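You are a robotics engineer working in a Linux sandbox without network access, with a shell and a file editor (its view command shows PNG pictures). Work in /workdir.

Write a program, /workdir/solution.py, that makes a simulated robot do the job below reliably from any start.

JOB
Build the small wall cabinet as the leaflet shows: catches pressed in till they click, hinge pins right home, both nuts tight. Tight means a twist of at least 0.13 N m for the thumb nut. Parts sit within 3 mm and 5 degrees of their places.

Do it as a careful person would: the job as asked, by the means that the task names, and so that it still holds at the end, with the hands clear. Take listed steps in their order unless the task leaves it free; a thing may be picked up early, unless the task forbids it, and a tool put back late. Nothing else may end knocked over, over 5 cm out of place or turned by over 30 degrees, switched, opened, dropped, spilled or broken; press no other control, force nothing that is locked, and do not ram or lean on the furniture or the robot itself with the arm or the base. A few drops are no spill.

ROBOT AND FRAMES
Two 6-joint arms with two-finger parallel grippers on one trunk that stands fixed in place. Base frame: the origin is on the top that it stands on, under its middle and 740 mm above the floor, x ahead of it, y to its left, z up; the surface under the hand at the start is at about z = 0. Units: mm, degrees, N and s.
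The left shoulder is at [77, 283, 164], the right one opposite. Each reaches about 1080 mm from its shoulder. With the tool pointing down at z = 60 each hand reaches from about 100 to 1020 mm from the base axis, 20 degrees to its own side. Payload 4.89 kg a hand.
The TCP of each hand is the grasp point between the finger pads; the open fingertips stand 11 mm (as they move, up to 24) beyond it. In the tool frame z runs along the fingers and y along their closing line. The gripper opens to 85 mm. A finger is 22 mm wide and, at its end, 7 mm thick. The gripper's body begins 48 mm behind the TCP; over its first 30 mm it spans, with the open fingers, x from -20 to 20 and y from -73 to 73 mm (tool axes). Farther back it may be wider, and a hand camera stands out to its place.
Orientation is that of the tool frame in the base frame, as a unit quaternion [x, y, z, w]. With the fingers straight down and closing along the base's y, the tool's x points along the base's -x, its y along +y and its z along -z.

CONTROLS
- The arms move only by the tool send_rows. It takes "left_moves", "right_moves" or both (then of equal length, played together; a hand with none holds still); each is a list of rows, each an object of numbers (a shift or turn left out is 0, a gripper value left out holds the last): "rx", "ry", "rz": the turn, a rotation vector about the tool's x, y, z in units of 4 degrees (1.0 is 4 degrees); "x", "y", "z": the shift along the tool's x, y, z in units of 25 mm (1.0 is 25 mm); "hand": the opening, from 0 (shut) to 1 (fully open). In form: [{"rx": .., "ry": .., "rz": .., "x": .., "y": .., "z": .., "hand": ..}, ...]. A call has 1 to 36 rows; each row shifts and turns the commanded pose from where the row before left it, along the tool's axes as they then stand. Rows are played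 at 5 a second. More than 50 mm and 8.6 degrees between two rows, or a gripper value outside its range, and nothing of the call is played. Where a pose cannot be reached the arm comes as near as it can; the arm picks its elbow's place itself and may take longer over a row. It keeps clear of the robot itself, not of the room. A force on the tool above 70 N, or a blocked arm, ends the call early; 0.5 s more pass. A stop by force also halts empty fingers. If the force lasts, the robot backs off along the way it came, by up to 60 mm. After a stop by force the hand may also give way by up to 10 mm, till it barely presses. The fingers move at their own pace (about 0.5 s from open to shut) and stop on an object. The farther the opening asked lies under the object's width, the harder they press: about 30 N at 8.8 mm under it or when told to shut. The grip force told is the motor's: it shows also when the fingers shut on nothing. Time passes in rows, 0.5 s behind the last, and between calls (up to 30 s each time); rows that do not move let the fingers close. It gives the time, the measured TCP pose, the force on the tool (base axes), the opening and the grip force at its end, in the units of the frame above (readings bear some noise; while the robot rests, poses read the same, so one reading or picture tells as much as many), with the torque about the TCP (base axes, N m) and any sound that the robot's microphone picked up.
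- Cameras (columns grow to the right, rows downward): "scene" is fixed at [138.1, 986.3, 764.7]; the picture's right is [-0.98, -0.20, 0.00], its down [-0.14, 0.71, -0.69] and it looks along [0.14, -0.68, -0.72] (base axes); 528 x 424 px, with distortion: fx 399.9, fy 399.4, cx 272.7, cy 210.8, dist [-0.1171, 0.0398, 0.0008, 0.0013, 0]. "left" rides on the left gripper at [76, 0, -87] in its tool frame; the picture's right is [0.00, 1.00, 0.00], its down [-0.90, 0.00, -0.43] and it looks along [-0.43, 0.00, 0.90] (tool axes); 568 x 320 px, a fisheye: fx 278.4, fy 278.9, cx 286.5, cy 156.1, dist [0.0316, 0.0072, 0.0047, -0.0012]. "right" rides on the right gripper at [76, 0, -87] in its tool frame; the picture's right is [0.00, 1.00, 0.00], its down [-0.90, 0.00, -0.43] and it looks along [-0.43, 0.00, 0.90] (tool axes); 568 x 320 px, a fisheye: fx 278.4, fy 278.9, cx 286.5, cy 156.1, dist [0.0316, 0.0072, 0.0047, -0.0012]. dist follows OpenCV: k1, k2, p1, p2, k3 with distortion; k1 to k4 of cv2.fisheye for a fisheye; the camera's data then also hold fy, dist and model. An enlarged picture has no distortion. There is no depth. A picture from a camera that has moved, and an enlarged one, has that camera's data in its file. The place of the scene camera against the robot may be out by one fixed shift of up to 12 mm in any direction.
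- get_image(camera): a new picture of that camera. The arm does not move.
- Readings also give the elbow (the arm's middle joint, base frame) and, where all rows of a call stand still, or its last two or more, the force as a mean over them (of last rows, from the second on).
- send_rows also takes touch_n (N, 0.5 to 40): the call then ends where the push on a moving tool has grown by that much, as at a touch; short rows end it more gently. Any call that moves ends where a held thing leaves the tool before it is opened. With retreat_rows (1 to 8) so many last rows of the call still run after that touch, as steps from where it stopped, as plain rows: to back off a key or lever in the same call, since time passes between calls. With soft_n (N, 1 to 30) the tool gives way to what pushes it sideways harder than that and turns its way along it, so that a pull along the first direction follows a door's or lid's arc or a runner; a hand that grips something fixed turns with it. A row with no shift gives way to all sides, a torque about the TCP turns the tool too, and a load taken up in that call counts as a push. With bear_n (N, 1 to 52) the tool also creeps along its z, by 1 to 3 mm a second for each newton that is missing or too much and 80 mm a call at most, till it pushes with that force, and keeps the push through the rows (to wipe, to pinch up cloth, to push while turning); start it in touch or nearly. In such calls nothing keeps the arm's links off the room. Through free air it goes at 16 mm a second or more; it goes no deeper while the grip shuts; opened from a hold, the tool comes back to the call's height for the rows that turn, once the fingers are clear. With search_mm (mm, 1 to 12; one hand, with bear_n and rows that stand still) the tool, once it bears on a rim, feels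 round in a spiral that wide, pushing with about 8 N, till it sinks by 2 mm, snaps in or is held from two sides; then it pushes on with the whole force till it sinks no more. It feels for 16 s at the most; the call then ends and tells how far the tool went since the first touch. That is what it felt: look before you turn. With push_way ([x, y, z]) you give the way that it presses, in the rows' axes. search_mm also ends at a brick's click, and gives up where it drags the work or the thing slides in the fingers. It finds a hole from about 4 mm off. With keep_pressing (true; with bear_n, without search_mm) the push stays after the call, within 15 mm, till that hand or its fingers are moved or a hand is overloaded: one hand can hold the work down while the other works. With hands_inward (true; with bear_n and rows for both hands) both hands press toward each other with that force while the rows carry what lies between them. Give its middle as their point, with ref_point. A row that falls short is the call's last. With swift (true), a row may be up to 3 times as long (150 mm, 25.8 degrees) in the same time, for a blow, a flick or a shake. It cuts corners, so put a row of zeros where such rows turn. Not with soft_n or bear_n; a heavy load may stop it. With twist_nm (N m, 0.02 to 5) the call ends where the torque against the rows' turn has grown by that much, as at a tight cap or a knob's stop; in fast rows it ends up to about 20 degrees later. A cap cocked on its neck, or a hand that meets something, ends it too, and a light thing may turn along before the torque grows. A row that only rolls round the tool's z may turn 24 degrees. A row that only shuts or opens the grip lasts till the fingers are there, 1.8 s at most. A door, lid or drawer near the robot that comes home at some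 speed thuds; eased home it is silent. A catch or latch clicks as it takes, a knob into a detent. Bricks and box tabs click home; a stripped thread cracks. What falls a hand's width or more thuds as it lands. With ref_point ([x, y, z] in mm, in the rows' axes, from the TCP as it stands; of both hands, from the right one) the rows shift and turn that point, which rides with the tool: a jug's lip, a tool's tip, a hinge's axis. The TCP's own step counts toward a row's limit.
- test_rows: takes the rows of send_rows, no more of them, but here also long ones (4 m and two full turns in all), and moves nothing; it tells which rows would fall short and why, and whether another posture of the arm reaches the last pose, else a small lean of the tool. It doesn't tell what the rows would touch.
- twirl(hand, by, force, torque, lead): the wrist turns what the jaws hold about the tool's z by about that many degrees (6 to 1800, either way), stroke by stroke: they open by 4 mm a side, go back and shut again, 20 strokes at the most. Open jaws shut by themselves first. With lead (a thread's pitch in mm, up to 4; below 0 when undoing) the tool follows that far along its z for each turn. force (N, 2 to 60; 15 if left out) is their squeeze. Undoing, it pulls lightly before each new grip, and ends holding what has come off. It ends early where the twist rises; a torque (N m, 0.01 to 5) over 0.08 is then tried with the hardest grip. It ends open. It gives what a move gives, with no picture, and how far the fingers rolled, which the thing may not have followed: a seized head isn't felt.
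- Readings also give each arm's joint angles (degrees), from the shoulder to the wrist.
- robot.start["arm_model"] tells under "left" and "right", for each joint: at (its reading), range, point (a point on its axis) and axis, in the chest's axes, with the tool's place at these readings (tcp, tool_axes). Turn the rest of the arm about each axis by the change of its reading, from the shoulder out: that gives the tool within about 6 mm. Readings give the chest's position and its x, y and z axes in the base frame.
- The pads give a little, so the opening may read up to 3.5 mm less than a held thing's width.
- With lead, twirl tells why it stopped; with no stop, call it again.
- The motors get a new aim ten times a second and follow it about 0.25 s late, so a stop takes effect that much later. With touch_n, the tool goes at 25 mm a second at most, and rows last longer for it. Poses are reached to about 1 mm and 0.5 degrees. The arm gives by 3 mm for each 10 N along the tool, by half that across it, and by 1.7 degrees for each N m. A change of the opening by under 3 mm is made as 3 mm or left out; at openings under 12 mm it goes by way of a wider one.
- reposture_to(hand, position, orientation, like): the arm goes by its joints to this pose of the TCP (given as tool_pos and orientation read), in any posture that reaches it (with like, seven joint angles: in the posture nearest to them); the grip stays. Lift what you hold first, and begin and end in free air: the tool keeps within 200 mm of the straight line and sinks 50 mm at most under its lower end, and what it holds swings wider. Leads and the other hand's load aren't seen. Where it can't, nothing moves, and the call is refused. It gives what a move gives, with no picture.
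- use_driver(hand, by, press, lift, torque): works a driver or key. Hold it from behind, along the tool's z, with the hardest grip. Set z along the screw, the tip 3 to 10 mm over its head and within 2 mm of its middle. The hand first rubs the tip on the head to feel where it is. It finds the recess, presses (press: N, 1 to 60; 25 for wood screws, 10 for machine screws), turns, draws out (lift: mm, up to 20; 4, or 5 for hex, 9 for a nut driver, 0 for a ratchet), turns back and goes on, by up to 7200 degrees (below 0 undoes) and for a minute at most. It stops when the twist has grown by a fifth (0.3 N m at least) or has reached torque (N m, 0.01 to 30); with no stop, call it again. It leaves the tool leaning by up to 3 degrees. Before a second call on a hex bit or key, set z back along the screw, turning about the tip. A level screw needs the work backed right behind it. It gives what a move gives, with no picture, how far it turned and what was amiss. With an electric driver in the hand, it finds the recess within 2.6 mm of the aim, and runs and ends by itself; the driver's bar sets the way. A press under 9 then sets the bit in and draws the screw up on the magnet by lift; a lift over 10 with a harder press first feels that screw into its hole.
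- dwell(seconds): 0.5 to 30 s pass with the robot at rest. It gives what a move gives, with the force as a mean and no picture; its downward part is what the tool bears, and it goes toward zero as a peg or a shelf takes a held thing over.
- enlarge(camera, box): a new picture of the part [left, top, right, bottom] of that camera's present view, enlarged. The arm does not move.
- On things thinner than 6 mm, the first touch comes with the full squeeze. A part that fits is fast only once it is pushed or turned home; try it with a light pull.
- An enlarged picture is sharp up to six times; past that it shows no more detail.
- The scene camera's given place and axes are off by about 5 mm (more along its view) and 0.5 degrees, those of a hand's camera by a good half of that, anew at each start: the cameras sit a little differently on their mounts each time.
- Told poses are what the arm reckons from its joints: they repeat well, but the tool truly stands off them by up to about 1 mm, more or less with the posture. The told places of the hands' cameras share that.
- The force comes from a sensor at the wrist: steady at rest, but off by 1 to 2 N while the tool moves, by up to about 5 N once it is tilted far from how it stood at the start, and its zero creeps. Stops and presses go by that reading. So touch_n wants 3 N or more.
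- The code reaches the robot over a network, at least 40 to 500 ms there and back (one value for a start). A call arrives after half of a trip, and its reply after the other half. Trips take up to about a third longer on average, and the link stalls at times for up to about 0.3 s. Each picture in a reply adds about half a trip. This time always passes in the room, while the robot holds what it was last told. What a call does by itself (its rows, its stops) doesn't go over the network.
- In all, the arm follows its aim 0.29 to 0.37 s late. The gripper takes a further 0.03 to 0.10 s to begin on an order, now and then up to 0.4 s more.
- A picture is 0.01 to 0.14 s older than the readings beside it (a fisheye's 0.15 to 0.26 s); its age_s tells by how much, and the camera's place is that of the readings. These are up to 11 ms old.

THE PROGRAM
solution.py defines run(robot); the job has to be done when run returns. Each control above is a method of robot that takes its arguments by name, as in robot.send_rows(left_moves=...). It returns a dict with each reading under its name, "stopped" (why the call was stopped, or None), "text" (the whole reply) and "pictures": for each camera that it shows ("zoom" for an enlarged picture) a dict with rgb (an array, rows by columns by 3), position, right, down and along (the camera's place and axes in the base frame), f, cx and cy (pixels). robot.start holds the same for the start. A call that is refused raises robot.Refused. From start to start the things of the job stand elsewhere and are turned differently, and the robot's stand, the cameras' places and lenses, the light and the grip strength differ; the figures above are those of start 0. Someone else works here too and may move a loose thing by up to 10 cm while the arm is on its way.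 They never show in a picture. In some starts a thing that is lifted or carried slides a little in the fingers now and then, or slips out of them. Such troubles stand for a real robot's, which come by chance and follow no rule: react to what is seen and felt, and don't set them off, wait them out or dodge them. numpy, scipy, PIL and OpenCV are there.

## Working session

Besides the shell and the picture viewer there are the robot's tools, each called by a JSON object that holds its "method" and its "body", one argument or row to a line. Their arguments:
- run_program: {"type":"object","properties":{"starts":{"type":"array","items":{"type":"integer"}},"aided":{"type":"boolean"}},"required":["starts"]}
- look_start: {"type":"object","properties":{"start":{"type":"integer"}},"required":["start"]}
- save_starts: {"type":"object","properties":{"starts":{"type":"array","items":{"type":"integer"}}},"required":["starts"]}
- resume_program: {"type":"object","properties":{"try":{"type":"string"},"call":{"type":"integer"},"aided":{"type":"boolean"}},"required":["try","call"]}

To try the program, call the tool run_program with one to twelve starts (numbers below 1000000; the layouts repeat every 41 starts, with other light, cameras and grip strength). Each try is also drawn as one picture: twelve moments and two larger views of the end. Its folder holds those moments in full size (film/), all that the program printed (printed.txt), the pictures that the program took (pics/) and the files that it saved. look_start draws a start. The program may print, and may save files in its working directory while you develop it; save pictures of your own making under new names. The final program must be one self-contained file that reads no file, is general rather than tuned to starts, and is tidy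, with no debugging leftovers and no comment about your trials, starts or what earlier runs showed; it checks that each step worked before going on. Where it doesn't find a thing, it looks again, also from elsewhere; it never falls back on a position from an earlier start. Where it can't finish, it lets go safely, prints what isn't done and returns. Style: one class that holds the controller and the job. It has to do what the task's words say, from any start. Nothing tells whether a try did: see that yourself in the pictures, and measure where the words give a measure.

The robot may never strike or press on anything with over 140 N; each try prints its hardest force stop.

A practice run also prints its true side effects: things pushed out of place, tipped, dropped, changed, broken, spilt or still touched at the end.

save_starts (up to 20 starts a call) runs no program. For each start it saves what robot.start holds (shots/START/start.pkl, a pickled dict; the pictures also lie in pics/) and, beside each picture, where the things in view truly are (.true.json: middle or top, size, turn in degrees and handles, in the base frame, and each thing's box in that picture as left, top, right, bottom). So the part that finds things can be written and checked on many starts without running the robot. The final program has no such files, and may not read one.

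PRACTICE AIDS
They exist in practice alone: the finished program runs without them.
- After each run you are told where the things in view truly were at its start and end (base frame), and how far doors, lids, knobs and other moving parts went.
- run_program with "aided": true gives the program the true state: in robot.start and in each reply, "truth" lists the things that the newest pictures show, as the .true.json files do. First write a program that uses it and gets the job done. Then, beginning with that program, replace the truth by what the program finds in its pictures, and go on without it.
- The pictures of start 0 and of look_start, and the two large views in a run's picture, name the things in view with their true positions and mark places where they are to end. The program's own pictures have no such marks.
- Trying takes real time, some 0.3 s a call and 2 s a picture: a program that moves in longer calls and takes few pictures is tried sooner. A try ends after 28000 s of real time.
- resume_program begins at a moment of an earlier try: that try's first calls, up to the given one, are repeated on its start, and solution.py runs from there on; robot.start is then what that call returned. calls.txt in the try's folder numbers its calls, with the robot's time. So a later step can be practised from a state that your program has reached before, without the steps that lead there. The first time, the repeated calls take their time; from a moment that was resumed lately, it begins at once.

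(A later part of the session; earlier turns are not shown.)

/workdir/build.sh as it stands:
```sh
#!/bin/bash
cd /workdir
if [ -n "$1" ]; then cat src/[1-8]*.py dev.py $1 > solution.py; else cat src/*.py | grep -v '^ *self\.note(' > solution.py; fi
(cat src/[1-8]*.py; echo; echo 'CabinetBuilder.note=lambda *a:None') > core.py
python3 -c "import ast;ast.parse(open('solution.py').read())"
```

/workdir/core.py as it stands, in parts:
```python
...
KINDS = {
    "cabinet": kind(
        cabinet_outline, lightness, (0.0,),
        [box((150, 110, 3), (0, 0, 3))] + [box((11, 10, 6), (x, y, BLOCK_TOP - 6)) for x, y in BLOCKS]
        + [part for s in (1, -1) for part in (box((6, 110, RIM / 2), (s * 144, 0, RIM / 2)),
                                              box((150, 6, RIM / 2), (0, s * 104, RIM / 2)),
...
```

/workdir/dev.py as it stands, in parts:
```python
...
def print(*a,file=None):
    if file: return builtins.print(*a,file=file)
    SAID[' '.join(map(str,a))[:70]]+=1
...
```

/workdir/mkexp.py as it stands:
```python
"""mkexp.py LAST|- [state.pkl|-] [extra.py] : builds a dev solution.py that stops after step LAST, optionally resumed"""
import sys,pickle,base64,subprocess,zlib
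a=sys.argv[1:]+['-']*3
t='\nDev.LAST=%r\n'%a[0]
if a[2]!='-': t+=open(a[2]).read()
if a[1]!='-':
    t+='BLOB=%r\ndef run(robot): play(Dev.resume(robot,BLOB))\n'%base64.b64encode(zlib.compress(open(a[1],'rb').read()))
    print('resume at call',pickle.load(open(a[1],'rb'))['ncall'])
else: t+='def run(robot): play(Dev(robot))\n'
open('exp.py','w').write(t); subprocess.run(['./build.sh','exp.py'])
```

```bash
cd /workdir && cat src/60_job.py src/70_run.py src/90_main.py dev.py
```

```text
    # ------------------------------------------------------------------ the job

    def prepare(self):
        """Looks over the table and gauges both cameras."""
        if self.cabinet is None:
            self.survey()
        for hand in HANDS:
            if hand not in self.calibrated:
                self.calibrate(hand)

    def make_room(self):
        """Draws the cabinet nearer if the leaflet stands in the way of a hinge pin."""
        ends = np.c_[at(self.cabinet.pose, [(s * 232, HINGE_Y, HINGE_Z - 6) for s in (1, -1)]), (8, 8)]
        others = [thing for thing in self.things if thing.name != "leaflet"]
        lack = 10 - self.clearance(ends, others)
        self.note("room", round(lack, 1))
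        if lack < 3:
            return
        walls = [self.cabinet.pose @ frame((s * 144, 25, RIM), 90 + flip) @ from_above(-20, 12.0)[0]
                 for s in (1, -1) for flip in (0, 180)]
        near = sorted(walls, key=lambda T: T[0, 3])[:2]
        free = self.clearance(balls_at(self.cabinet.pose, filling("cabinet")), [self.cabinet, *self.loose("leaflet")])
        pull = np.array([-min(1.15 * lack, free - 3, 35), 0, 0])
        self.note("pull", pull, free)
        for hand, T in sorted(product(HANDS, near), key=lambda way: -self.ease(*way, 30, self.cabinet, 60)):
            if self.go(hand, shift(z=60) @ T, [T, shift(*pull) @ T], opening=34):
                if self.lower(hand, T, beyond=0) < 3:
                    self.grip(hand, 0)
                    self.slide(hand, pull, step=3, rest=2)
                    self.set_cabinet(shift(*pull) @ self.cabinet.pose)
                    self.grip(hand, 34)
                self.back_off(hand, 80)
                self.look_for_cabinet(hand)
                return

    def set_in(self, name, seat, entry):
        """Lowers a rail by `entry` into its notches, or a spacer or the bar on to the studs."""
        hand, seat = self.bring(name, seat, UP * (entry + 22))
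        goal, seated = self.aim(hand, seat), min(entry / 2, 12)
        self.settle(hand, shift(z=entry + 9) @ goal)
        short = self.lower(hand, goal, 5)
        self.note("  short", round(short, 2))
        for _ in range(3):
            if short > seated:
                self.feel_in(hand)
                short = self.lower(hand, goal, 6)
                self.note("  short", round(short, 2), at(inv(goal), self.pose(hand)[:3, 3]).round(2))
        if short > seated:
            self.slide(hand, UP * (entry + 25 - short), step=15)
            raise RuntimeError("the " + name + " did not go in")
        if short > 2:
            self.lower(hand, goal, 14)
            self.note("  pressed", round(self.pose(hand)[2, 3] - goal[2, 3], 2))
        self.release(hand, seat, back=entry + 50)

    def slide_down(self, hand, goal):
        """Lowers a board down its grooves, swaying it where it is held up; gives how far short it ended.

        An end that catches on the rim turns the board in the fingers, so that is felt for at rest, and not forced.
        """
        self.settle(hand, shift(z=RIM - FLOOR + 14) @ goal)
        free = self.force(hand)[2]
        self.slide(hand, UP * -16.5, step=3, touch_n=10, rest=4)
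        self.note("  rim", round(self.force(hand)[2] - free, 1), at(inv(goal), self.pose(hand)[:3, 3]).round(2))
        if self.force(hand)[2] > free + 1.2:
            self.sway(hand, 2.0)
        for radius in (1.0, 1.5, 1.0, 2.0, None):
            short = self.lower(hand, goal, 5)
            self.note("  short", round(short, 2), at(inv(goal), self.pose(hand)[:3, 3]).round(2))
            if not (15 < short < 60 and radius):
                return short
            self.sway(hand, radius)
            self.slide(hand, UP * 2)

    def set_board(self, name, seat):
        """Puts a shelf or the divider in. One that sticks goes back to the rack, to be gripped anew."""
        hand, seat = self.bring(name, seat, UP * (RIM - FLOOR + 26))
        goal = self.aim(hand, seat)
        short = self.slide_down(hand, goal)
        if short > 15:
            self.slide(hand, UP * (RIM + 35 - short), step=10)
            self.hindered.append((hand, goal))
            self.set_aside(hand)
            raise RuntimeError("the " + name + " did not go in")
        if short > 2:
            self.lower(hand, goal, 14)
            self.note("  pressed", round(self.pose(hand)[2, 3] - goal[2, 3], 2))
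        if name == "shelf":
            self.true_up(hand, goal)
        self.release(hand, seat, back=RIM + 45)

    def slot_offsets(self):
        """How far each shelf stands off along itself, as a free hand sees it along the line of the slots."""
        views = [self.cabinet.pose @ S @ shift(-x, 0, 215) @ DOWN for x in (10, 50, -30) for S in HALF_TURN]
        for hand, view in sorted(product(HANDS, views), key=lambda way: -self.ease(*way, 85, None, 0)):
            if self.held[hand] is None and self.go(hand, view, opening=85):
                if not self.glance(hand):
                    self.look_for_cabinet(hand)
                    raise RuntimeError("the cabinet has moved")
                shelves = self.fitted("shelf")
                slots = at(self.cabinet.pose, [(x, y, RIM) for x in (-65, 65) for y in (-10, 10)])
                picture = self.shoot(hand, slots, True)
                fits = [self.fit([(picture, yellowness, slot_outline)], shelf.pose, (1, 0, 0, 0, 0, 0), (1.5, 1.0, 0.8))
                        for shelf in shelves]
                self.note("slots", hand, [(round((inv(self.cabinet.pose) @ T)[1, 3], 2), round(share, 2)) for T, share in fits])
                return [(shelf, (T - shelf.pose)[:3, 3]) for shelf, (T, share) in zip(shelves, fits) if share > 0.45]
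        return []

    def line_up_shelves(self):
        """Shifts the shelves in their grooves till their slots lie in line for the divider."""
        for _ in range(3):
            astray = [(shelf, offset) for shelf, offset in self.slot_offsets() if norm(offset) > 0.42]
            for shelf, offset in astray:
                grasps = [shelf.pose @ S @ from_above(18.0, 6.0)[0] for S in HALF_TURN]
                for hand, T in sorted(product(HANDS, grasps), key=lambda way: -self.ease(*way, 20, shelf, 50)):
                    if self.held[hand] is None and self.go(hand, shift(z=50) @ T, [T], opening=20):
                        self.settle(hand, shift(z=28) @ T)
                        if self.lower(hand, T, beyond=0) < 3:
                            self.grip(hand, 0)
                            self.true_up(hand, shift(*-offset) @ self.pose(hand))
                            self.grip(hand, 20)
                        self.back_off(hand, 80)
                        break
            if not astray:
                return

    def set_divider(self):
        self.line_up_shelves()
        self.set_board("divider", frame((0, 0, FLOOR + 29)))

    def set_catch(self, block):
        hand, seat = self.bring("standing catch", frame((*block, BLOCK_TOP + 2.5)), UP * 38)
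        goal = self.aim(hand, seat)
        self.settle(hand, shift(z=16) @ goal)
        short = self.lower(hand, goal, 6)
        heard = self.state["text"]
        if "snap" not in heard and short > 4:
            heard += self.feel_in(hand, 12)["text"]
        if "snap" not in heard:
            heard += self.send(hand, [{}] * 8, bear_n=25)["text"]
        self.note("  short", round(short, 2), at(inv(goal), self.pose(hand)[:3, 3]).round(2))
        if "snap" not in heard:
            self.slide(hand, UP * 35, step=15)
            raise RuntimeError("the catch did not click")
        self.release(hand, seat, back=50)

    def mesh_knuckles(self, hand, seat, sway):
        """Levels the held door and lowers it, swaying on its stud, till its knuckles drop between the cabinet's."""
        for _ in range(4):
            pose = self.measure_door(hand)
            self.move(hand, shift(z=24) @ self.aim(hand, seat), step=5, turn=1, rest=4)
            if norm(turn_between(pose, self.cabinet.pose)) < 1:
                break
        goal = self.aim(hand, seat)
        self.settle(hand, shift(z=20) @ goal)
        start = shift(z=-20) @ self.pose(hand)
        hanging = self.torque(hand)
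        sways = [shift(z=15.5 - 0.9 * i) @ start @ spin(UP * sway * (-1) ** i) for i in range(7)]
        self.move(hand, *sways, shift(z=9.5) @ start, shift(z=7) @ start, step=3, turn=0.61, rest=4)
        relief = (self.torque(hand) - hanging) @ self.cabinet.pose[:3, 0]
        self.note("  relief", round(relief, 2), self.force(hand), hanging)
        if abs(relief) < 0.15:
            short = self.lower(hand, goal, 5, 3, 2.5)
            self.note("  short", round(short, 2), self.force(hand), self.torque(hand))
            askew = turn_between(self.measure_door(hand), self.cabinet.pose)
            self.note("  askew", askew.round(2))
            if short < 3.5 and norm(askew) < 1.5:
                return True
        self.slide(hand, UP * (goal[2, 3] + 24 - self.pose(hand)[2, 3]), step=4, rest=4)
        return False

    def look_past_door(self, hand, seat):
        """Measures the cabinet from beside it, where the held door does not hide it."""
        for aside in (130, 90, 60):
            if self.go(hand, shift(*self.cabinet.pose[:3, :3] @ (0, -aside, 100)) @ self.aim(hand, seat), **SLOWLY):
                picture = self.shoot(hand, at(self.cabinet.pose, [(x, y, RIM) for x in (-170, 170) for y in (0, 130)]))
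                if self.find_cabinet(picture) or self.find_cabinet(picture, 120):
                    return
        self.note("cabinet unseen")
        self.park(hand, **SLOWLY)
        self.look_for_cabinet(OTHER[hand])

    def lies_flat(self, hand, door):
        with suppress(RuntimeError):
            view = (self.look_for_cabinet(hand), lightness, face_outline)
            pose, _ = self.fit([view], door.pose, (3, 3, 5, 2, 2, 1), (3, 1.5, 0.7, 0.4))
            self.note("  lies", round(_, 2), (pose - door.pose)[:3, 3].round(1), turn_between(door.pose, pose).round(1))
            return pose[2, 3] < RIM + 4 and norm(turn_between(door.pose, pose)) < 2
        return False

    def set_door(self):
        seat = frame((0, 0, RIM))
        hand = self.fetch("door", [self.cabinet.pose @ seat])
        self.measure_door(hand)
        self.look_past_door(hand, seat)
        if not self.go(hand, shift(z=30) @ self.aim(hand, seat), [self.aim(hand, seat)], **SLOWLY):
            raise RuntimeError("no way to the cabinet with the door")
        if not any(self.mesh_knuckles(hand, seat, sway) for sway in (1.5, 0.0, 2.4)):
            raise RuntimeError("the door's knuckles did not go between the cabinet's")
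        door, body = self.held[hand], self.cabinet.pose
        self.release(hand, seat, 20, 100)
        if not self.lies_flat(hand, door):
            self.set_cabinet(body)
            self.lose(door, door.pose)
            raise RuntimeError("the door does not lie flat on the cabinet")

    def push_pin(self, hand, seat, side):
        """Pushes the held pin in from outside, and draws it out again if it does not go home.

        A pin that misses, binds or is home takes the loose cabinet along. Gives how far short it ended.
        """
        out = side * self.cabinet.pose[:3, 0]
        self.settle(hand, shift(*out * 55) @ self.aim(hand, seat), out * 3)
        for push in (12, 14, 20, 16, 8):
            out, start = side * self.cabinet.pose[:3, 0], self.pose(hand)
            before = (start - self.aim(hand, seat))[:3, 3] @ out
            self.slide(hand, -out * min(push, before + 4), step=3, touch_n=12, rest=3)
            self.sight_hinge(hand, side)
            left = (self.pose(hand) - self.aim(hand, seat))[:3, 3] @ out
            self.note("  pin", round(left, 2), at(inv(self.aim(hand, seat)), self.pose(hand)[:3, 3]).round(2), self.force(hand))
            if left < 4 and before + 2.5 < push:
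                return 0.0
            if left > 4 and before - left < min(push, before) - 5:
                break
        self.slide(hand, out * (58 - left), step=5, rest=2)
        self.sight_hinge(hand, side)
        return max(left, 4.0)

    def set_pin(self, side):
        seat = frame((side * 134.5, HINGE_Y, HINGE_Z), 90 + 90 * side)
        hand, seat = self.bring("pin", seat, np.array([side * 56.0, 0, 22]), lambda hand: self.sight_hinge(hand, side))
        for higher in (0, 2.3, -2.3, 4.6):
            short = self.push_pin(hand, shift(z=higher) @ seat, side)
            if short < 46:
                break
        if short:
            self.back_off(hand, 40)
            self.set_aside(hand)
            raise RuntimeError("the pin did not go home")
        self.release(hand, seat, back=50)

    def start_thread(self, hand, goal, press):
        """Sets the held nut on its stud and turns it back and on; True if a light pull then finds it held."""
        self.settle(hand, shift(z=15) @ goal)
        free, roll = self.force(hand)[2], -SIDE[hand] * self.state[hand + "_joint angles"][-1]
        back = np.clip(80, 45 + roll, 170 + roll)
        self.lower(hand, goal, 3.5, step=2.5)
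        self.note("  short", at(inv(goal), self.pose(hand)[:3, 3]).round(2))
        self.send(hand, [{"rz": -back / 40}] * 10 + [{"rz": 3.0}] * 18 + [{}] * 2, bear_n=press)
        self.slide(hand, UP * (3.5 + press / 4), step=2, rest=4)
        pull = free - self.force(hand)[2]
        self.note("  pull", round(pull, 2), at(inv(goal), self.pose(hand)[:3, 3]).round(2))
        if pull > 1.2:
            self.slide(hand, UP * -3.0, step=2, rest=2)
        else:
            self.slide(hand, UP * 12, step=4)
            self.move(hand, self.pose(hand) @ spin(UP * (back - 216) / 2), shift(z=28) @ goal, rest=3)
        return pull > 1.2

    def set_nut(self, stud):
        hand, seat = self.bring("nut", frame((*stud, RIM + 48.5)), UP * 28)
        nut = self.held[hand]
        for press in (4, 5, 6):
            goal = self.aim(hand, seat)
            if self.start_thread(hand, goal, press):
                break
            self.glance(hand)
            self.measure_held(hand)
        else:
            self.set_aside(hand)
            raise RuntimeError("the nut did not take the thread")
        self.held[hand], tight = None, False
        for _ in range(6):
            if not tight:
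                reply = self.call("twirl", hand=hand, by=1200, force=15, torque=0.17, lead=1.0)
                tight = "rose to the torque" in reply["text"] and self.pose(hand)[2, 3] < goal[2, 3] + 3
        self.held[hand] = nut
        self.note("  end", tight, at(inv(goal), self.pose(hand)[:3, 3]).round(2))
        self.release(hand, seat, back=50)
        return tight

    def steps(self):
        yield "looking over the table", self.prepare, ()
        yield "making room", self.make_room, ()
        for i, block in enumerate(BLOCKS, 1):
            yield f"catch {i}", self.set_catch, (block,)
        for i, x in enumerate(GROOVES, 1):
            yield f"shelf {i}", self.set_board, ("shelf", frame((x, 0, FLOOR + 36), 90))
        yield "divider", self.set_divider, ()
        for i, x in enumerate(NOTCHES, 1):
            yield f"rail {i}", self.set_in, ("rail", frame((x, 0, NOTCH_FLOOR + 4), 90), RIM - NOTCH_FLOOR)
        yield "door", self.set_door, ()
        for i, side in enumerate(sorted((1, -1), key=lambda side: -side * self.cabinet.pose[0, 0]), 1):
            yield f"hinge pin {i}", self.set_pin, (side,)
        for i, stud in enumerate(STUDS, 1):
            yield f"spacer {i}", self.set_in, ("spacer", frame((*stud, RIM + 22)), STUD_TOP - DOOR_THICK)
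        yield "pull bar", self.set_in, ("bar", frame((0, STUDS[0][1], RIM + 36)), STUD_TOP - 32)
        for i, stud in enumerate(STUDS, 1):
            yield f"nut {i}", self.set_nut, (stud,)

    def attempt(self, label, step, arguments):
        """Does a step, trying again after a setback. False if it cannot be done, or if the step says so."""
        for _ in range(16):
            try:
                return step(*arguments) in (None, True)
            except (RuntimeError, self.robot.Refused) as setback:
                print(label + ":", setback)
                self.note("SETBACK", label, setback)
        return False

    def let_go(self, hand):
        """Sets down what the hand holds, if need be right where it is, and takes the hand out of the way."""
        if self.held[hand] is not None:
            with suppress(RuntimeError):
                self.set_aside(hand)
        if self.held[hand] is not None:
            self.lower(hand, np.eye(4), 4, step=10)
            self.release(hand)
        self.park(hand)

    def run(self):
        steps = self.steps()
        for label, step, arguments in steps:
            if not self.attempt(label, step, arguments):
                print("Not done:", ", ".join([label] + [later for later, _, _ in steps]))
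                break
        else:
            print("The cabinet is built.")
        for hand in HANDS:
            self.attempt("clearing the " + hand + " hand", self.let_go, (hand,))


def run(robot):
    CabinetBuilder(robot).run()

import pickle, time, traceback, base64, zlib
np.set_printoptions(precision=2, suppress=True, linewidth=200)
def log(*a):
    with open('log.txt','a') as f: print(*a,file=f)
def brief(r):
    known=('clock','left_','right_','chest','left joints','right joints')
    return ' / '.join(l for l in r['text'].split('\n') if not l.startswith(known+('head pan',)))
class Stop(BaseException): pass
import builtins, collections
SAID=collections.Counter()
def print(*a,file=None):
    if file: return builtins.print(*a,file=file)
    SAID[' '.join(map(str,a))[:70]]+=1
class Dev(CabinetBuilder):
    LAST=None; SKIP=(); GO_ON=False
    def __init__(s,robot):
        s.truth=robot.start.get('truth') or []; s.ncall=0; s.tag=''; s.done=[]
        super().__init__(robot)
    def call(s,name,**k):
        try: r=super().call(name,**k)
        except s.robot.Refused as e: log('  #%d REFUSED'%s.ncall,name,e); raise
        s.ncall+=1
        if r.get('truth'): s.truth=r['truth']
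        b=brief(r)
        if name in('send_rows','twirl','reposture_to','dwell') and (b or set(k)-{'left_moves','right_moves','seconds'}):
            h=k.get('hand') or ('left' if 'left_moves' in k else 'right')
            log('  #%d %.0fs'%(s.ncall,r['clock']),name[:5],h[0],' '.join('%s=%s'%(a,v) for a,v in k.items() if 'moves' not in a and a!='hand'),r[h+'_tool_pos'],'F',r[h+'_contact_force'],'T',r[h+'_ft_torque'],'w',r[h+'_gripper_width'],'|',b.replace('the commanded pose now lies on the row\'s line, as far along as the tool got','').replace('the force on the tool changed by as much as was asked','touch'))
        if name=='test_rows' and b!='every row is in reach': log('  #%d test'%s.ncall,b[:200])
        return r
    def shoot(s,hand,points,*a):
        p=super().shoot(hand,points,*a)
        q=dict(p,rgb=None,free=np.packbits(p['free']),mount=s.mount[hand],truth=s.truth,tag=s.tag,call=s.ncall,things=[(t.name,t.pose,t.seat,t.in_hand,t is s.held[hand]) for t in s.things]); p['call']=s.ncall
        pickle.dump(q,open('p%03d.pkl'%s.ncall,'wb'))
        return p
    def note(s,*w): log('#%d'%s.ncall,*w)
    def save(s,tag):
        d={k:v for k,v in s.__dict__.items() if k not in('robot','state','truth')}; d['lens']={h:dict(v,rgb=np.zeros((320,568,0))) for h,v in d['lens'].items()}
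        for t in s.things:
            if len(s.calibrated)==2: t.source=None
            for p in t.views:
                for k in [k for k in p if not isinstance(k,str)]: del p[k]
        pickle.dump(d,open('state_%s.pkl'%tag.replace(' ','_'),'wb')); log('== %s at call %d, %.0f s, cpu %.0f'%(tag,s.ncall,s.state['clock'],time.process_time()))
    @classmethod
    def resume(cls,robot,blob):
        s=cls(robot) if 'arm_model' in robot.start and 'left' in robot.start.get('pictures',{}) else cls.__new__(cls)
        s.robot=robot; s.state=robot.start; s.truth=[]
        s.__dict__.update(pickle.loads(zlib.decompress(base64.b64decode(blob))))
        return s
    def attempt(s,label,step,arguments):
        if label in s.done or label in s.SKIP: return True
        s.tag=label; s.call('dwell',seconds=0.5); s.save(label)
        ok=super().attempt(label,step,arguments); s.done.append(label)
        if not ok and s.GO_ON and not label.startswith(('look','clear')):
            print('SKIPPED',label); ok=True
            for h in HANDS:
                if s.held[h] is not None: super().attempt('x',s.let_go,(h,))
        if label==s.LAST: s.call('dwell',seconds=0.5); s.save('last'); raise Stop
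        return ok
def play(s):
    try: s.run()
    except Stop: pass
    except Exception: log(traceback.format_exc()[-900:]); print('CRASH',s.tag)
    builtins.print('; '.join(k+('*%d'%v if v>1 else '') for k,v in SAID.items()))
    log('== end %.0f s, cpu %.0f'%(s.state['clock'],time.process_time()))
```

```bash
cd /workdir && cat > t18.py <<'EOF'
import numpy as np, glob, types
def load(d):
    src=''.join(open(f).read() for f in sorted(glob.glob(d+'/[1-8]*.py')))
    m=types.ModuleType('m'); exec(src,m.__dict__); return m
a,b=load('src_bak_036'),load('src')
assert list(a.KINDS)==list(b.KINDS), (list(a.KINDS),list(b.KINDS))
rng=np.random.default_rng(0)
for n in a.KINDS:
    A,B=a.KINDS[n],b.KINDS[n]
    for k in vars(A):
        x,y=getattr(A,k),getattr(B,k,'MISSING')
        if k in('outline','fine','gripped'):
            if x is None: ok=y is None
            else:
                ok=True
                for _ in range(5):
                    e=rng.normal(size=3)*100+(0,0,250)
                    p,q=x(e),y(e)
                    if p.shape!=q.shape: ok=False; print(p.shape,q.shape); break
                    p=p[np.lexsort(p.round(4).T)]; q=q[np.lexsort(q.round(4).T)]
                    if not np.allclose(p,q,atol=1e-6): ok=False; print(np.abs(p-q).max(0)); break
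        elif k in('shade','looks'): ok=(x and x.__name__)==(y and y.__name__)
        elif k in('grasps','makeshift'):
            ok=len(x)==len(y) and all(np.allclose(p[0],q[0]) and p[1]==q[1] for p,q in zip(x,y))
        elif k=='boxes':
            f=lambda z: sorted(tuple(np.r_[p[0].ravel(),p[1]].round(4)) for p in z)
            ok=f(x)==f(y)
        elif k=='before': ok=x==y
        else: ok=np.allclose(x,y)
        if not ok: print('DIFF',n,k)
print('done')
EOF
python3 t18.py; diff <(cat src_bak_036/[2-9]*.py) <(cat src/[2-9]*.py) | head -300
```

```text
done
1a2
> 
14,17c15,18
<         self.mistaken = []
<         self.hindered = []
<         self.lost = {}
<         self.slots = {}
---
>         self.mistaken = []    # where things seemed to be, but were not
>         self.hindered = []    # poses in which a hand could not work
>         self.lost = {}        # where parts were last known to be
>         self.slots = {}       # where the boards stood in their rack
265c266,267
<                         yield [A] * (A[2, 3] > start[2, 3] + 1).item() + across + [goal] * (B[2, 3] > goal[2, 3] + 1).item()
---
>                         up, down = int(A[2, 3] > start[2, 3] + 1), int(B[2, 3] > goal[2, 3] + 1)
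>                         yield [A] * up + across + [goal] * down
269c271,272
<         return self.call("test_rows", **{hand + "_moves": self.rows_along([self.pose(hand), *poses], 2000, 170)})["text"]
---
>         rows = self.rows_along([self.pose(hand), *poses], 2000, 170)
>         return self.call("test_rows", **{hand + "_moves": rows})["text"]
272c275
<         """Takes the hand through free air to a pose from which it can go on to `then`. Gives what hinders, if anything."""
---
>         """Goes through free air to a pose from which the hand can go on to `then`. Gives what hinders, if anything."""
310a314
> 
344d347
< 
403,405c406,410
<         traces = [self.traced(moved(T, outline(at(inv(T), eye))),
<                               lambda p: (eye + (p - eye) * (level - eye[2]) / (p[:, 2:] - eye[2]) - centre)[:, :2] / scale)
<                   for T in poses]
---
> 
>         def on_map(points):
>             return (eye + (points - eye) * (level - eye[2]) / (points[:, 2:] - eye[2]) - centre)[:, :2] / scale
> 
>         traces = [self.traced(placed_at(T, outline)(eye), on_map) for T in poses]
548,549c553,555
<         return [(score, T) for score, T in self.scan(picture, sort.shade, sort.outline, pose, radius, turns, scale, count)
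<                 if score > sort.least and (not sort.looks or sort.looks(lambda points: self.colours(picture, at(T, points))))]
---
>         found = self.scan(picture, sort.shade, sort.outline, pose, radius, turns, scale, count)
>         return [(score, T) for score, T in found if score > sort.least
>                 and (not sort.looks or sort.looks(lambda points: self.colours(picture, at(T, points))))]
559c565
<         """A pose moved along the line of sight to rest at a height. Outside its cradle a pin lies on its head and tip."""
---
>         """A pose moved along the line of sight to rest at a height. Out of its cradle a pin lies aslant."""
568c574,575
<             for score, T in self.spot(picture, name, frame((*at(picture["tool"], (-20, 0, 0))[:2], sort.heights[0])), 330):
---
>             middle = frame((*at(picture["tool"], (-20, 0, 0))[:2], sort.heights[0]))
>             for score, T in self.spot(picture, name, middle, 330):
588c595
<         outline = knuckle_outline(((98, 112), (136, 150)), HINGE_Z) if name == "cabinet" else knuckle_outline(((113, 135),), 0.5)
---
>         outline = knuckle_outline(*(([(98, 112), (136, 150)], HINGE_Z) if name == "cabinet" else ([(113, 135)], 0.5)))
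618c625,626
<         self.bare_places = points[np.all([against_table(points + offset)[1] for offset in self.ring((0, 0, 0), 22, 8)], 0)]
---
>         around = self.ring((0, 0, 0), 22, 8)
>         self.bare_places = points[np.all([against_table(points + offset)[1] for offset in around], 0)]
635,638c643,646
<             leaflets = [entry for picture in pictures for entry in self.spot(picture, "leaflet", behind, 140, (-2, 0, 2))
<                         if 0 < entry[1][0, 3] - far_side < 130]
<             leaflet = self.add("leaflet", max(leaflets, key=lambda entry: entry[0])[1] if leaflets else shift(-15) @ behind)
<             self.wall = max(self.wall, leaflet.pose[0, 3] + 185)
---
>             found = [entry for picture in pictures for entry in self.spot(picture, "leaflet", behind, 140, (-2, 0, 2))
>                      if 0 < entry[1][0, 3] - far_side < 130]
>             _, pose = max(found, key=score_of, default=(0, shift(-15) @ behind))
>             self.wall = max(self.wall, self.add("leaflet", pose).pose[0, 3] + 185)
717c725
<                            for z in ((0,) if gauged else (0, -8, 8))), key=lambda entry: entry[0])
---
>                            for z in ((0,) if gauged else (0, -8, 8))), key=score_of)
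744,746c752,753
<         door = pose
<         pose, ends = self.fit([(picture, lightness, barrel_ends)], pose, (1, 0, 0, 0, 0, 0), (1.5, 0.8, 0.4))
<         self.note("  hinge", round(score, 2), round(share, 2), round(ends, 2), (inv(self.cabinet.pose @ middle) @ pose)[:2, 3].round(2), round(yaw_of(pose), 2), (inv(door) @ pose)[0, 3].round(2))
---
>         pose, _ = self.fit([(picture, lightness, barrel_ends)], pose, (1, 0, 0, 0, 0, 0), (1.5, 0.8, 0.4))
>         self.note("  hinge", round(score, 2), round(share, 2), (inv(self.cabinet.pose @ middle) @ pose)[:2, 3].round(2), round(yaw_of(pose), 2))
768a776
>         self.mount[hand] = MOUNT
770c778,779
<         rim, share = self.fit([(high, lightness, cabinet_outline)], self.cabinet.pose, (5, 5, 5, 1, 1, 1), (2, 1, 0.5, 0.5))
---
>         rim, share = self.fit([(high, lightness, cabinet_outline)], self.cabinet.pose, (5, 5, 5, 1, 1, 1),
>                               (2, 1, 0.5, 0.5))
778c787,788
<             picture = self.shoot(hand, at(self.pose(hand), [(11, y, z) for y in (-half, half) for z in (tip + 12, tip - 20)]))
---
>             tips = [(11, y, z) for y in (-half, half) for z in (tip + 12, tip - 20)]
>             picture = self.shoot(hand, at(self.pose(hand), tips))
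782,783c792,795
<         fingers, share = max((self.fit(views, T, (4, 4, 4, 0, 0, 0.5), (3, 1.5, 0.6, 0.3), hidden=False) for T in roughly),
<                              key=lambda fit: fit[1])
---
>         fits = [self.fit(views, T, (4, 4, 4, 0, 0, 0.5), (3, 1.5, 0.6, 0.3), hidden=False) for T in roughly]
>         fingers, share = max(fits, key=share_of)
>         if share < 0.35:
>             raise RuntimeError("the " + hand + " camera does not show its fingers")
797c809
<         """A picture with the fitted door darkened but for what is greyer than its wood: steel shows there as on the table."""
---
>         """A picture with the fitted door darkened, but for what is greyer than its wood, so that steel stands out."""
824c836,837
<                 yield shift(*(a + b) / 2) @ spin(np.degrees(np.cross(pose[:3, 0], unit(b - a)))) @ shift(*-pose[:3, 3]) @ pose
---
>                 turn = spin(np.degrees(np.cross(pose[:3, 0], unit(b - a))))
>                 yield shift(*(a + b) / 2) @ turn @ shift(*-pose[:3, 3]) @ pose
867c880
<         for _, picture, T in sorted(sightings, key=lambda sighting: -sighting[0]):
---
>         for _, picture, T in sorted(sightings, key=score_of, reverse=True):
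870c883
<                 near = [other for other in pictures if norm((other["tool"] - T)[:2, 3]) < 0.8 * other["tool"][2, 3] + 60]
---
>                 near = [view for view in pictures if norm((view["tool"] - T)[:2, 3]) < 0.8 * view["tool"][2, 3] + 60]
883,884c896,897
<         self.note("dropped?", *["%s %.2f %s %d" % (n, m, T[:3, 3].round(), yaw_of(T)) for m, n, T, _ in sorted(found, key=lambda entry: -entry[0]) if self.is_room_for(n, T)][:6])
<         for merit, name, pose, views in sorted(found, key=lambda entry: -entry[0]):
---
>         self.note("dropped?", *["%s %.2f %s %d" % (n, m, T[:3, 3].round(), yaw_of(T)) for m, n, T, _ in sorted(found, key=score_of, reverse=True) if self.is_room_for(n, T)][:6])
>         for merit, name, pose, views in sorted(found, key=score_of, reverse=True):
904,905c917,918
<             score, thing.name, rest = max(self.lies_seen(picture, thing.name, rest), key=lambda lie: lie[0],
<                                           default=(0, thing.name, rest))
---
>             lies = self.lies_seen(picture, thing.name, rest)
>             score, thing.name, rest = max(lies, key=score_of, default=(0, thing.name, rest))
980c993
<         return sorted(plans, key=lambda plan: -plan[0])
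---
>         return sorted(plans, key=score_of, reverse=True)
1081c1094,1095
<         thing.in_hand = shift(error[0, 3], 0, error[2, 3]) @ spin((0, turn_between(np.eye(4), error)[1], 0)) @ inv(grasp)
---
>         swivel = spin((0, turn_between(np.eye(4), error)[1], 0))
>         thing.in_hand = shift(error[0, 3], 0, error[2, 3]) @ swivel @ inv(grasp)
1131,1132c1145,1147
<         self.move(hand, *(shift(size * np.cos(0.63 * i), size * np.sin(0.63 * i)) @ start @ spin(UP * 0.2 * size * np.sin(i))
<                           for i, size in zip(steps, sizes)), rest=3)
---
>         poses = [shift(size * np.cos(0.63 * i), size * np.sin(0.63 * i)) @ start @ spin(UP * 0.2 * size * np.sin(i))
>                  for i, size in zip(steps, sizes)]
>         self.move(hand, *poses, rest=3)
1159c1174,1175
<         spots = [frame(spot + UP * min(KINDS[thing.name].heights), yaw) for spot in self.free_spots(thing)[:3]
---
>         sort = KINDS[thing.name]
>         spots = [frame(spot + UP * min(sort.heights), yaw) for spot in self.free_spots(thing)[:3]
1161c1177
<         self.put_down(hand, spots if spots and is_small(thing.name) else [thing.pose @ S for S in KINDS[thing.name].alike])
---
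>         self.put_down(hand, spots if spots and is_small(thing.name) else [thing.pose @ S for S in sort.alike])
1179c1195,1196
<             for pose in [frame(spot + UP * min(sort.heights), yaw) for yaw in (range(0, 360, 30) if sort.turn else (0,))]:
---
>             for yaw in range(0, 360, 30) if sort.turn else (0,):
>                 pose = frame(spot + UP * min(sort.heights), yaw)
1184c1201
<             options.sort(key=lambda option: -option[0])
---
>             options.sort(key=score_of, reverse=True)
1217c1234,1235
<         places = [frame(spot + height * UP, yaw) @ inv(LIE) for spot in self.free_spots(None)[:4] for yaw in range(0, 360, 45)]
---
>         places = [frame(spot + height * UP, yaw) @ inv(LIE) for spot in self.free_spots(None)[:4]
>                   for yaw in range(0, 360, 45)]
1225a1244
>         grasps = [S @ grasp for grasp, _ in KINDS[board.name].grasps[:5] for S in HALF_TURN]
1230,1231c1249,1251
<             for grasp in [S @ grasp for grasp, _ in KINDS[board.name].grasps[:5] for S in HALF_TURN if giving[2, 2] < -0.2]:
<                 room = min(self.robot_gap(giver, giving, other=pose @ grasp), self.robot_gap(taker, pose @ grasp, 45, giving))
---
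>             for grasp in grasps if giving[2, 2] < -0.2 else ():
>                 taking = pose @ grasp
>                 room = min(self.robot_gap(giver, giving, other=taking), self.robot_gap(taker, taking, 45, giving))
1234c1254
<         return [meeting[1:] for meeting in sorted(meetings, key=lambda meeting: -meeting[0]) if meeting[0] > -25]
---
>         return [meeting[1:] for meeting in sorted(meetings, key=score_of, reverse=True) if meeting[0] > -25]
1244c1264
<                            for turn in (0, 4, -4, 8, -8, 12, -12)), key=lambda fit: fit[1])
---
>                            for turn in (0, 4, -4, 8, -8, 12, -12)), key=share_of)
1364c1384
<         pose, share = max(fits, key=lambda fit: fit[1])
---
>         pose, share = max(fits, key=share_of)
1373,1375d1392
<     def note(self, *words):
<         pass
< 
1400c1417
<         for hand, T in sorted(((hand, T) for hand in HANDS for T in near), key=lambda way: -self.ease(*way, 30, self.cabinet, 60)):
---
>         for hand, T in sorted(product(HANDS, near), key=lambda way: -self.ease(*way, 30, self.cabinet, 60)):
1427c1444,1445
<             self.note("  pressed", round(self.lower(hand, goal, 14), 2))
---
>             self.lower(hand, goal, 14)
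>             self.note("  pressed", round(self.pose(hand)[2, 3] - goal[2, 3], 2))
1460c1478,1479
<             self.note("  pressed", round(self.lower(hand, goal, 14), 2))
---
>             self.lower(hand, goal, 14)
>             self.note("  pressed", round(self.pose(hand)[2, 3] - goal[2, 3], 2))
1474c1493,1494
<                 picture = self.shoot(hand, at(self.cabinet.pose, [(x, y, RIM) for x in (-65, 65) for y in (-10, 10)]), True)
---
>                 slots = at(self.cabinet.pose, [(x, y, RIM) for x in (-65, 65) for y in (-10, 10)])
>                 picture = self.shoot(hand, slots, True)
1619c1639,1640
<         self.note("  short", round(self.lower(hand, goal, 3.5, step=2.5), 2), at(inv(goal), self.pose(hand)[:3, 3]).round(2))
---
>         self.lower(hand, goal, 3.5, step=2.5)
>         self.note("  short", at(inv(goal), self.pose(hand)[:3, 3]).round(2))
```

```bash
cd /workdir && ./build.sh && (time python3 ksim.py 0 29) 2>&1 | tail -20
```

```text
0 OK 24s t0/47 r1706 scR lcL50 scL shL shL diR raL raL raL doL piL piR spR spL baR nuR nuR
29 OK 51s t0/57 r2189 pull-15 lcR50 scR lcL24 lcL50 scR shL shL diL raL raR raR doL piR piR piR spL spL baL nuL nuR

real	1m16.384s
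user	1m15.658s
sys	0m0.199s
```

```bash
cd /workdir && grep -h "self.note(" src/*.py | grep -o "self\.[a-z_]*(" | sort | uniq -c; python3 mkexp.py - - - && tail -5 solution.py; python3 -c "print([369+l for l in (7,12,20,23,24,25,27,26,28,29,17,2)])"
```

```text
      1 self.aim(
      5 self.force(
      1 self.is_room_for(
     35 self.note(
     13 self.pose(
      1 self.support(
      1 self.torque(
      1 self.width(
    builtins.print('; '.join(k+('*%d'%v if v>1 else '') for k,v in SAID.items()))
    log('== end %.0f s, cpu %.0f'%(s.state['clock'],time.process_time()))

Dev.LAST='-'
def run(robot): play(Dev(robot))
[376, 381, 389, 392, 393, 394, 396, 395, 397, 398, 386, 371]
```

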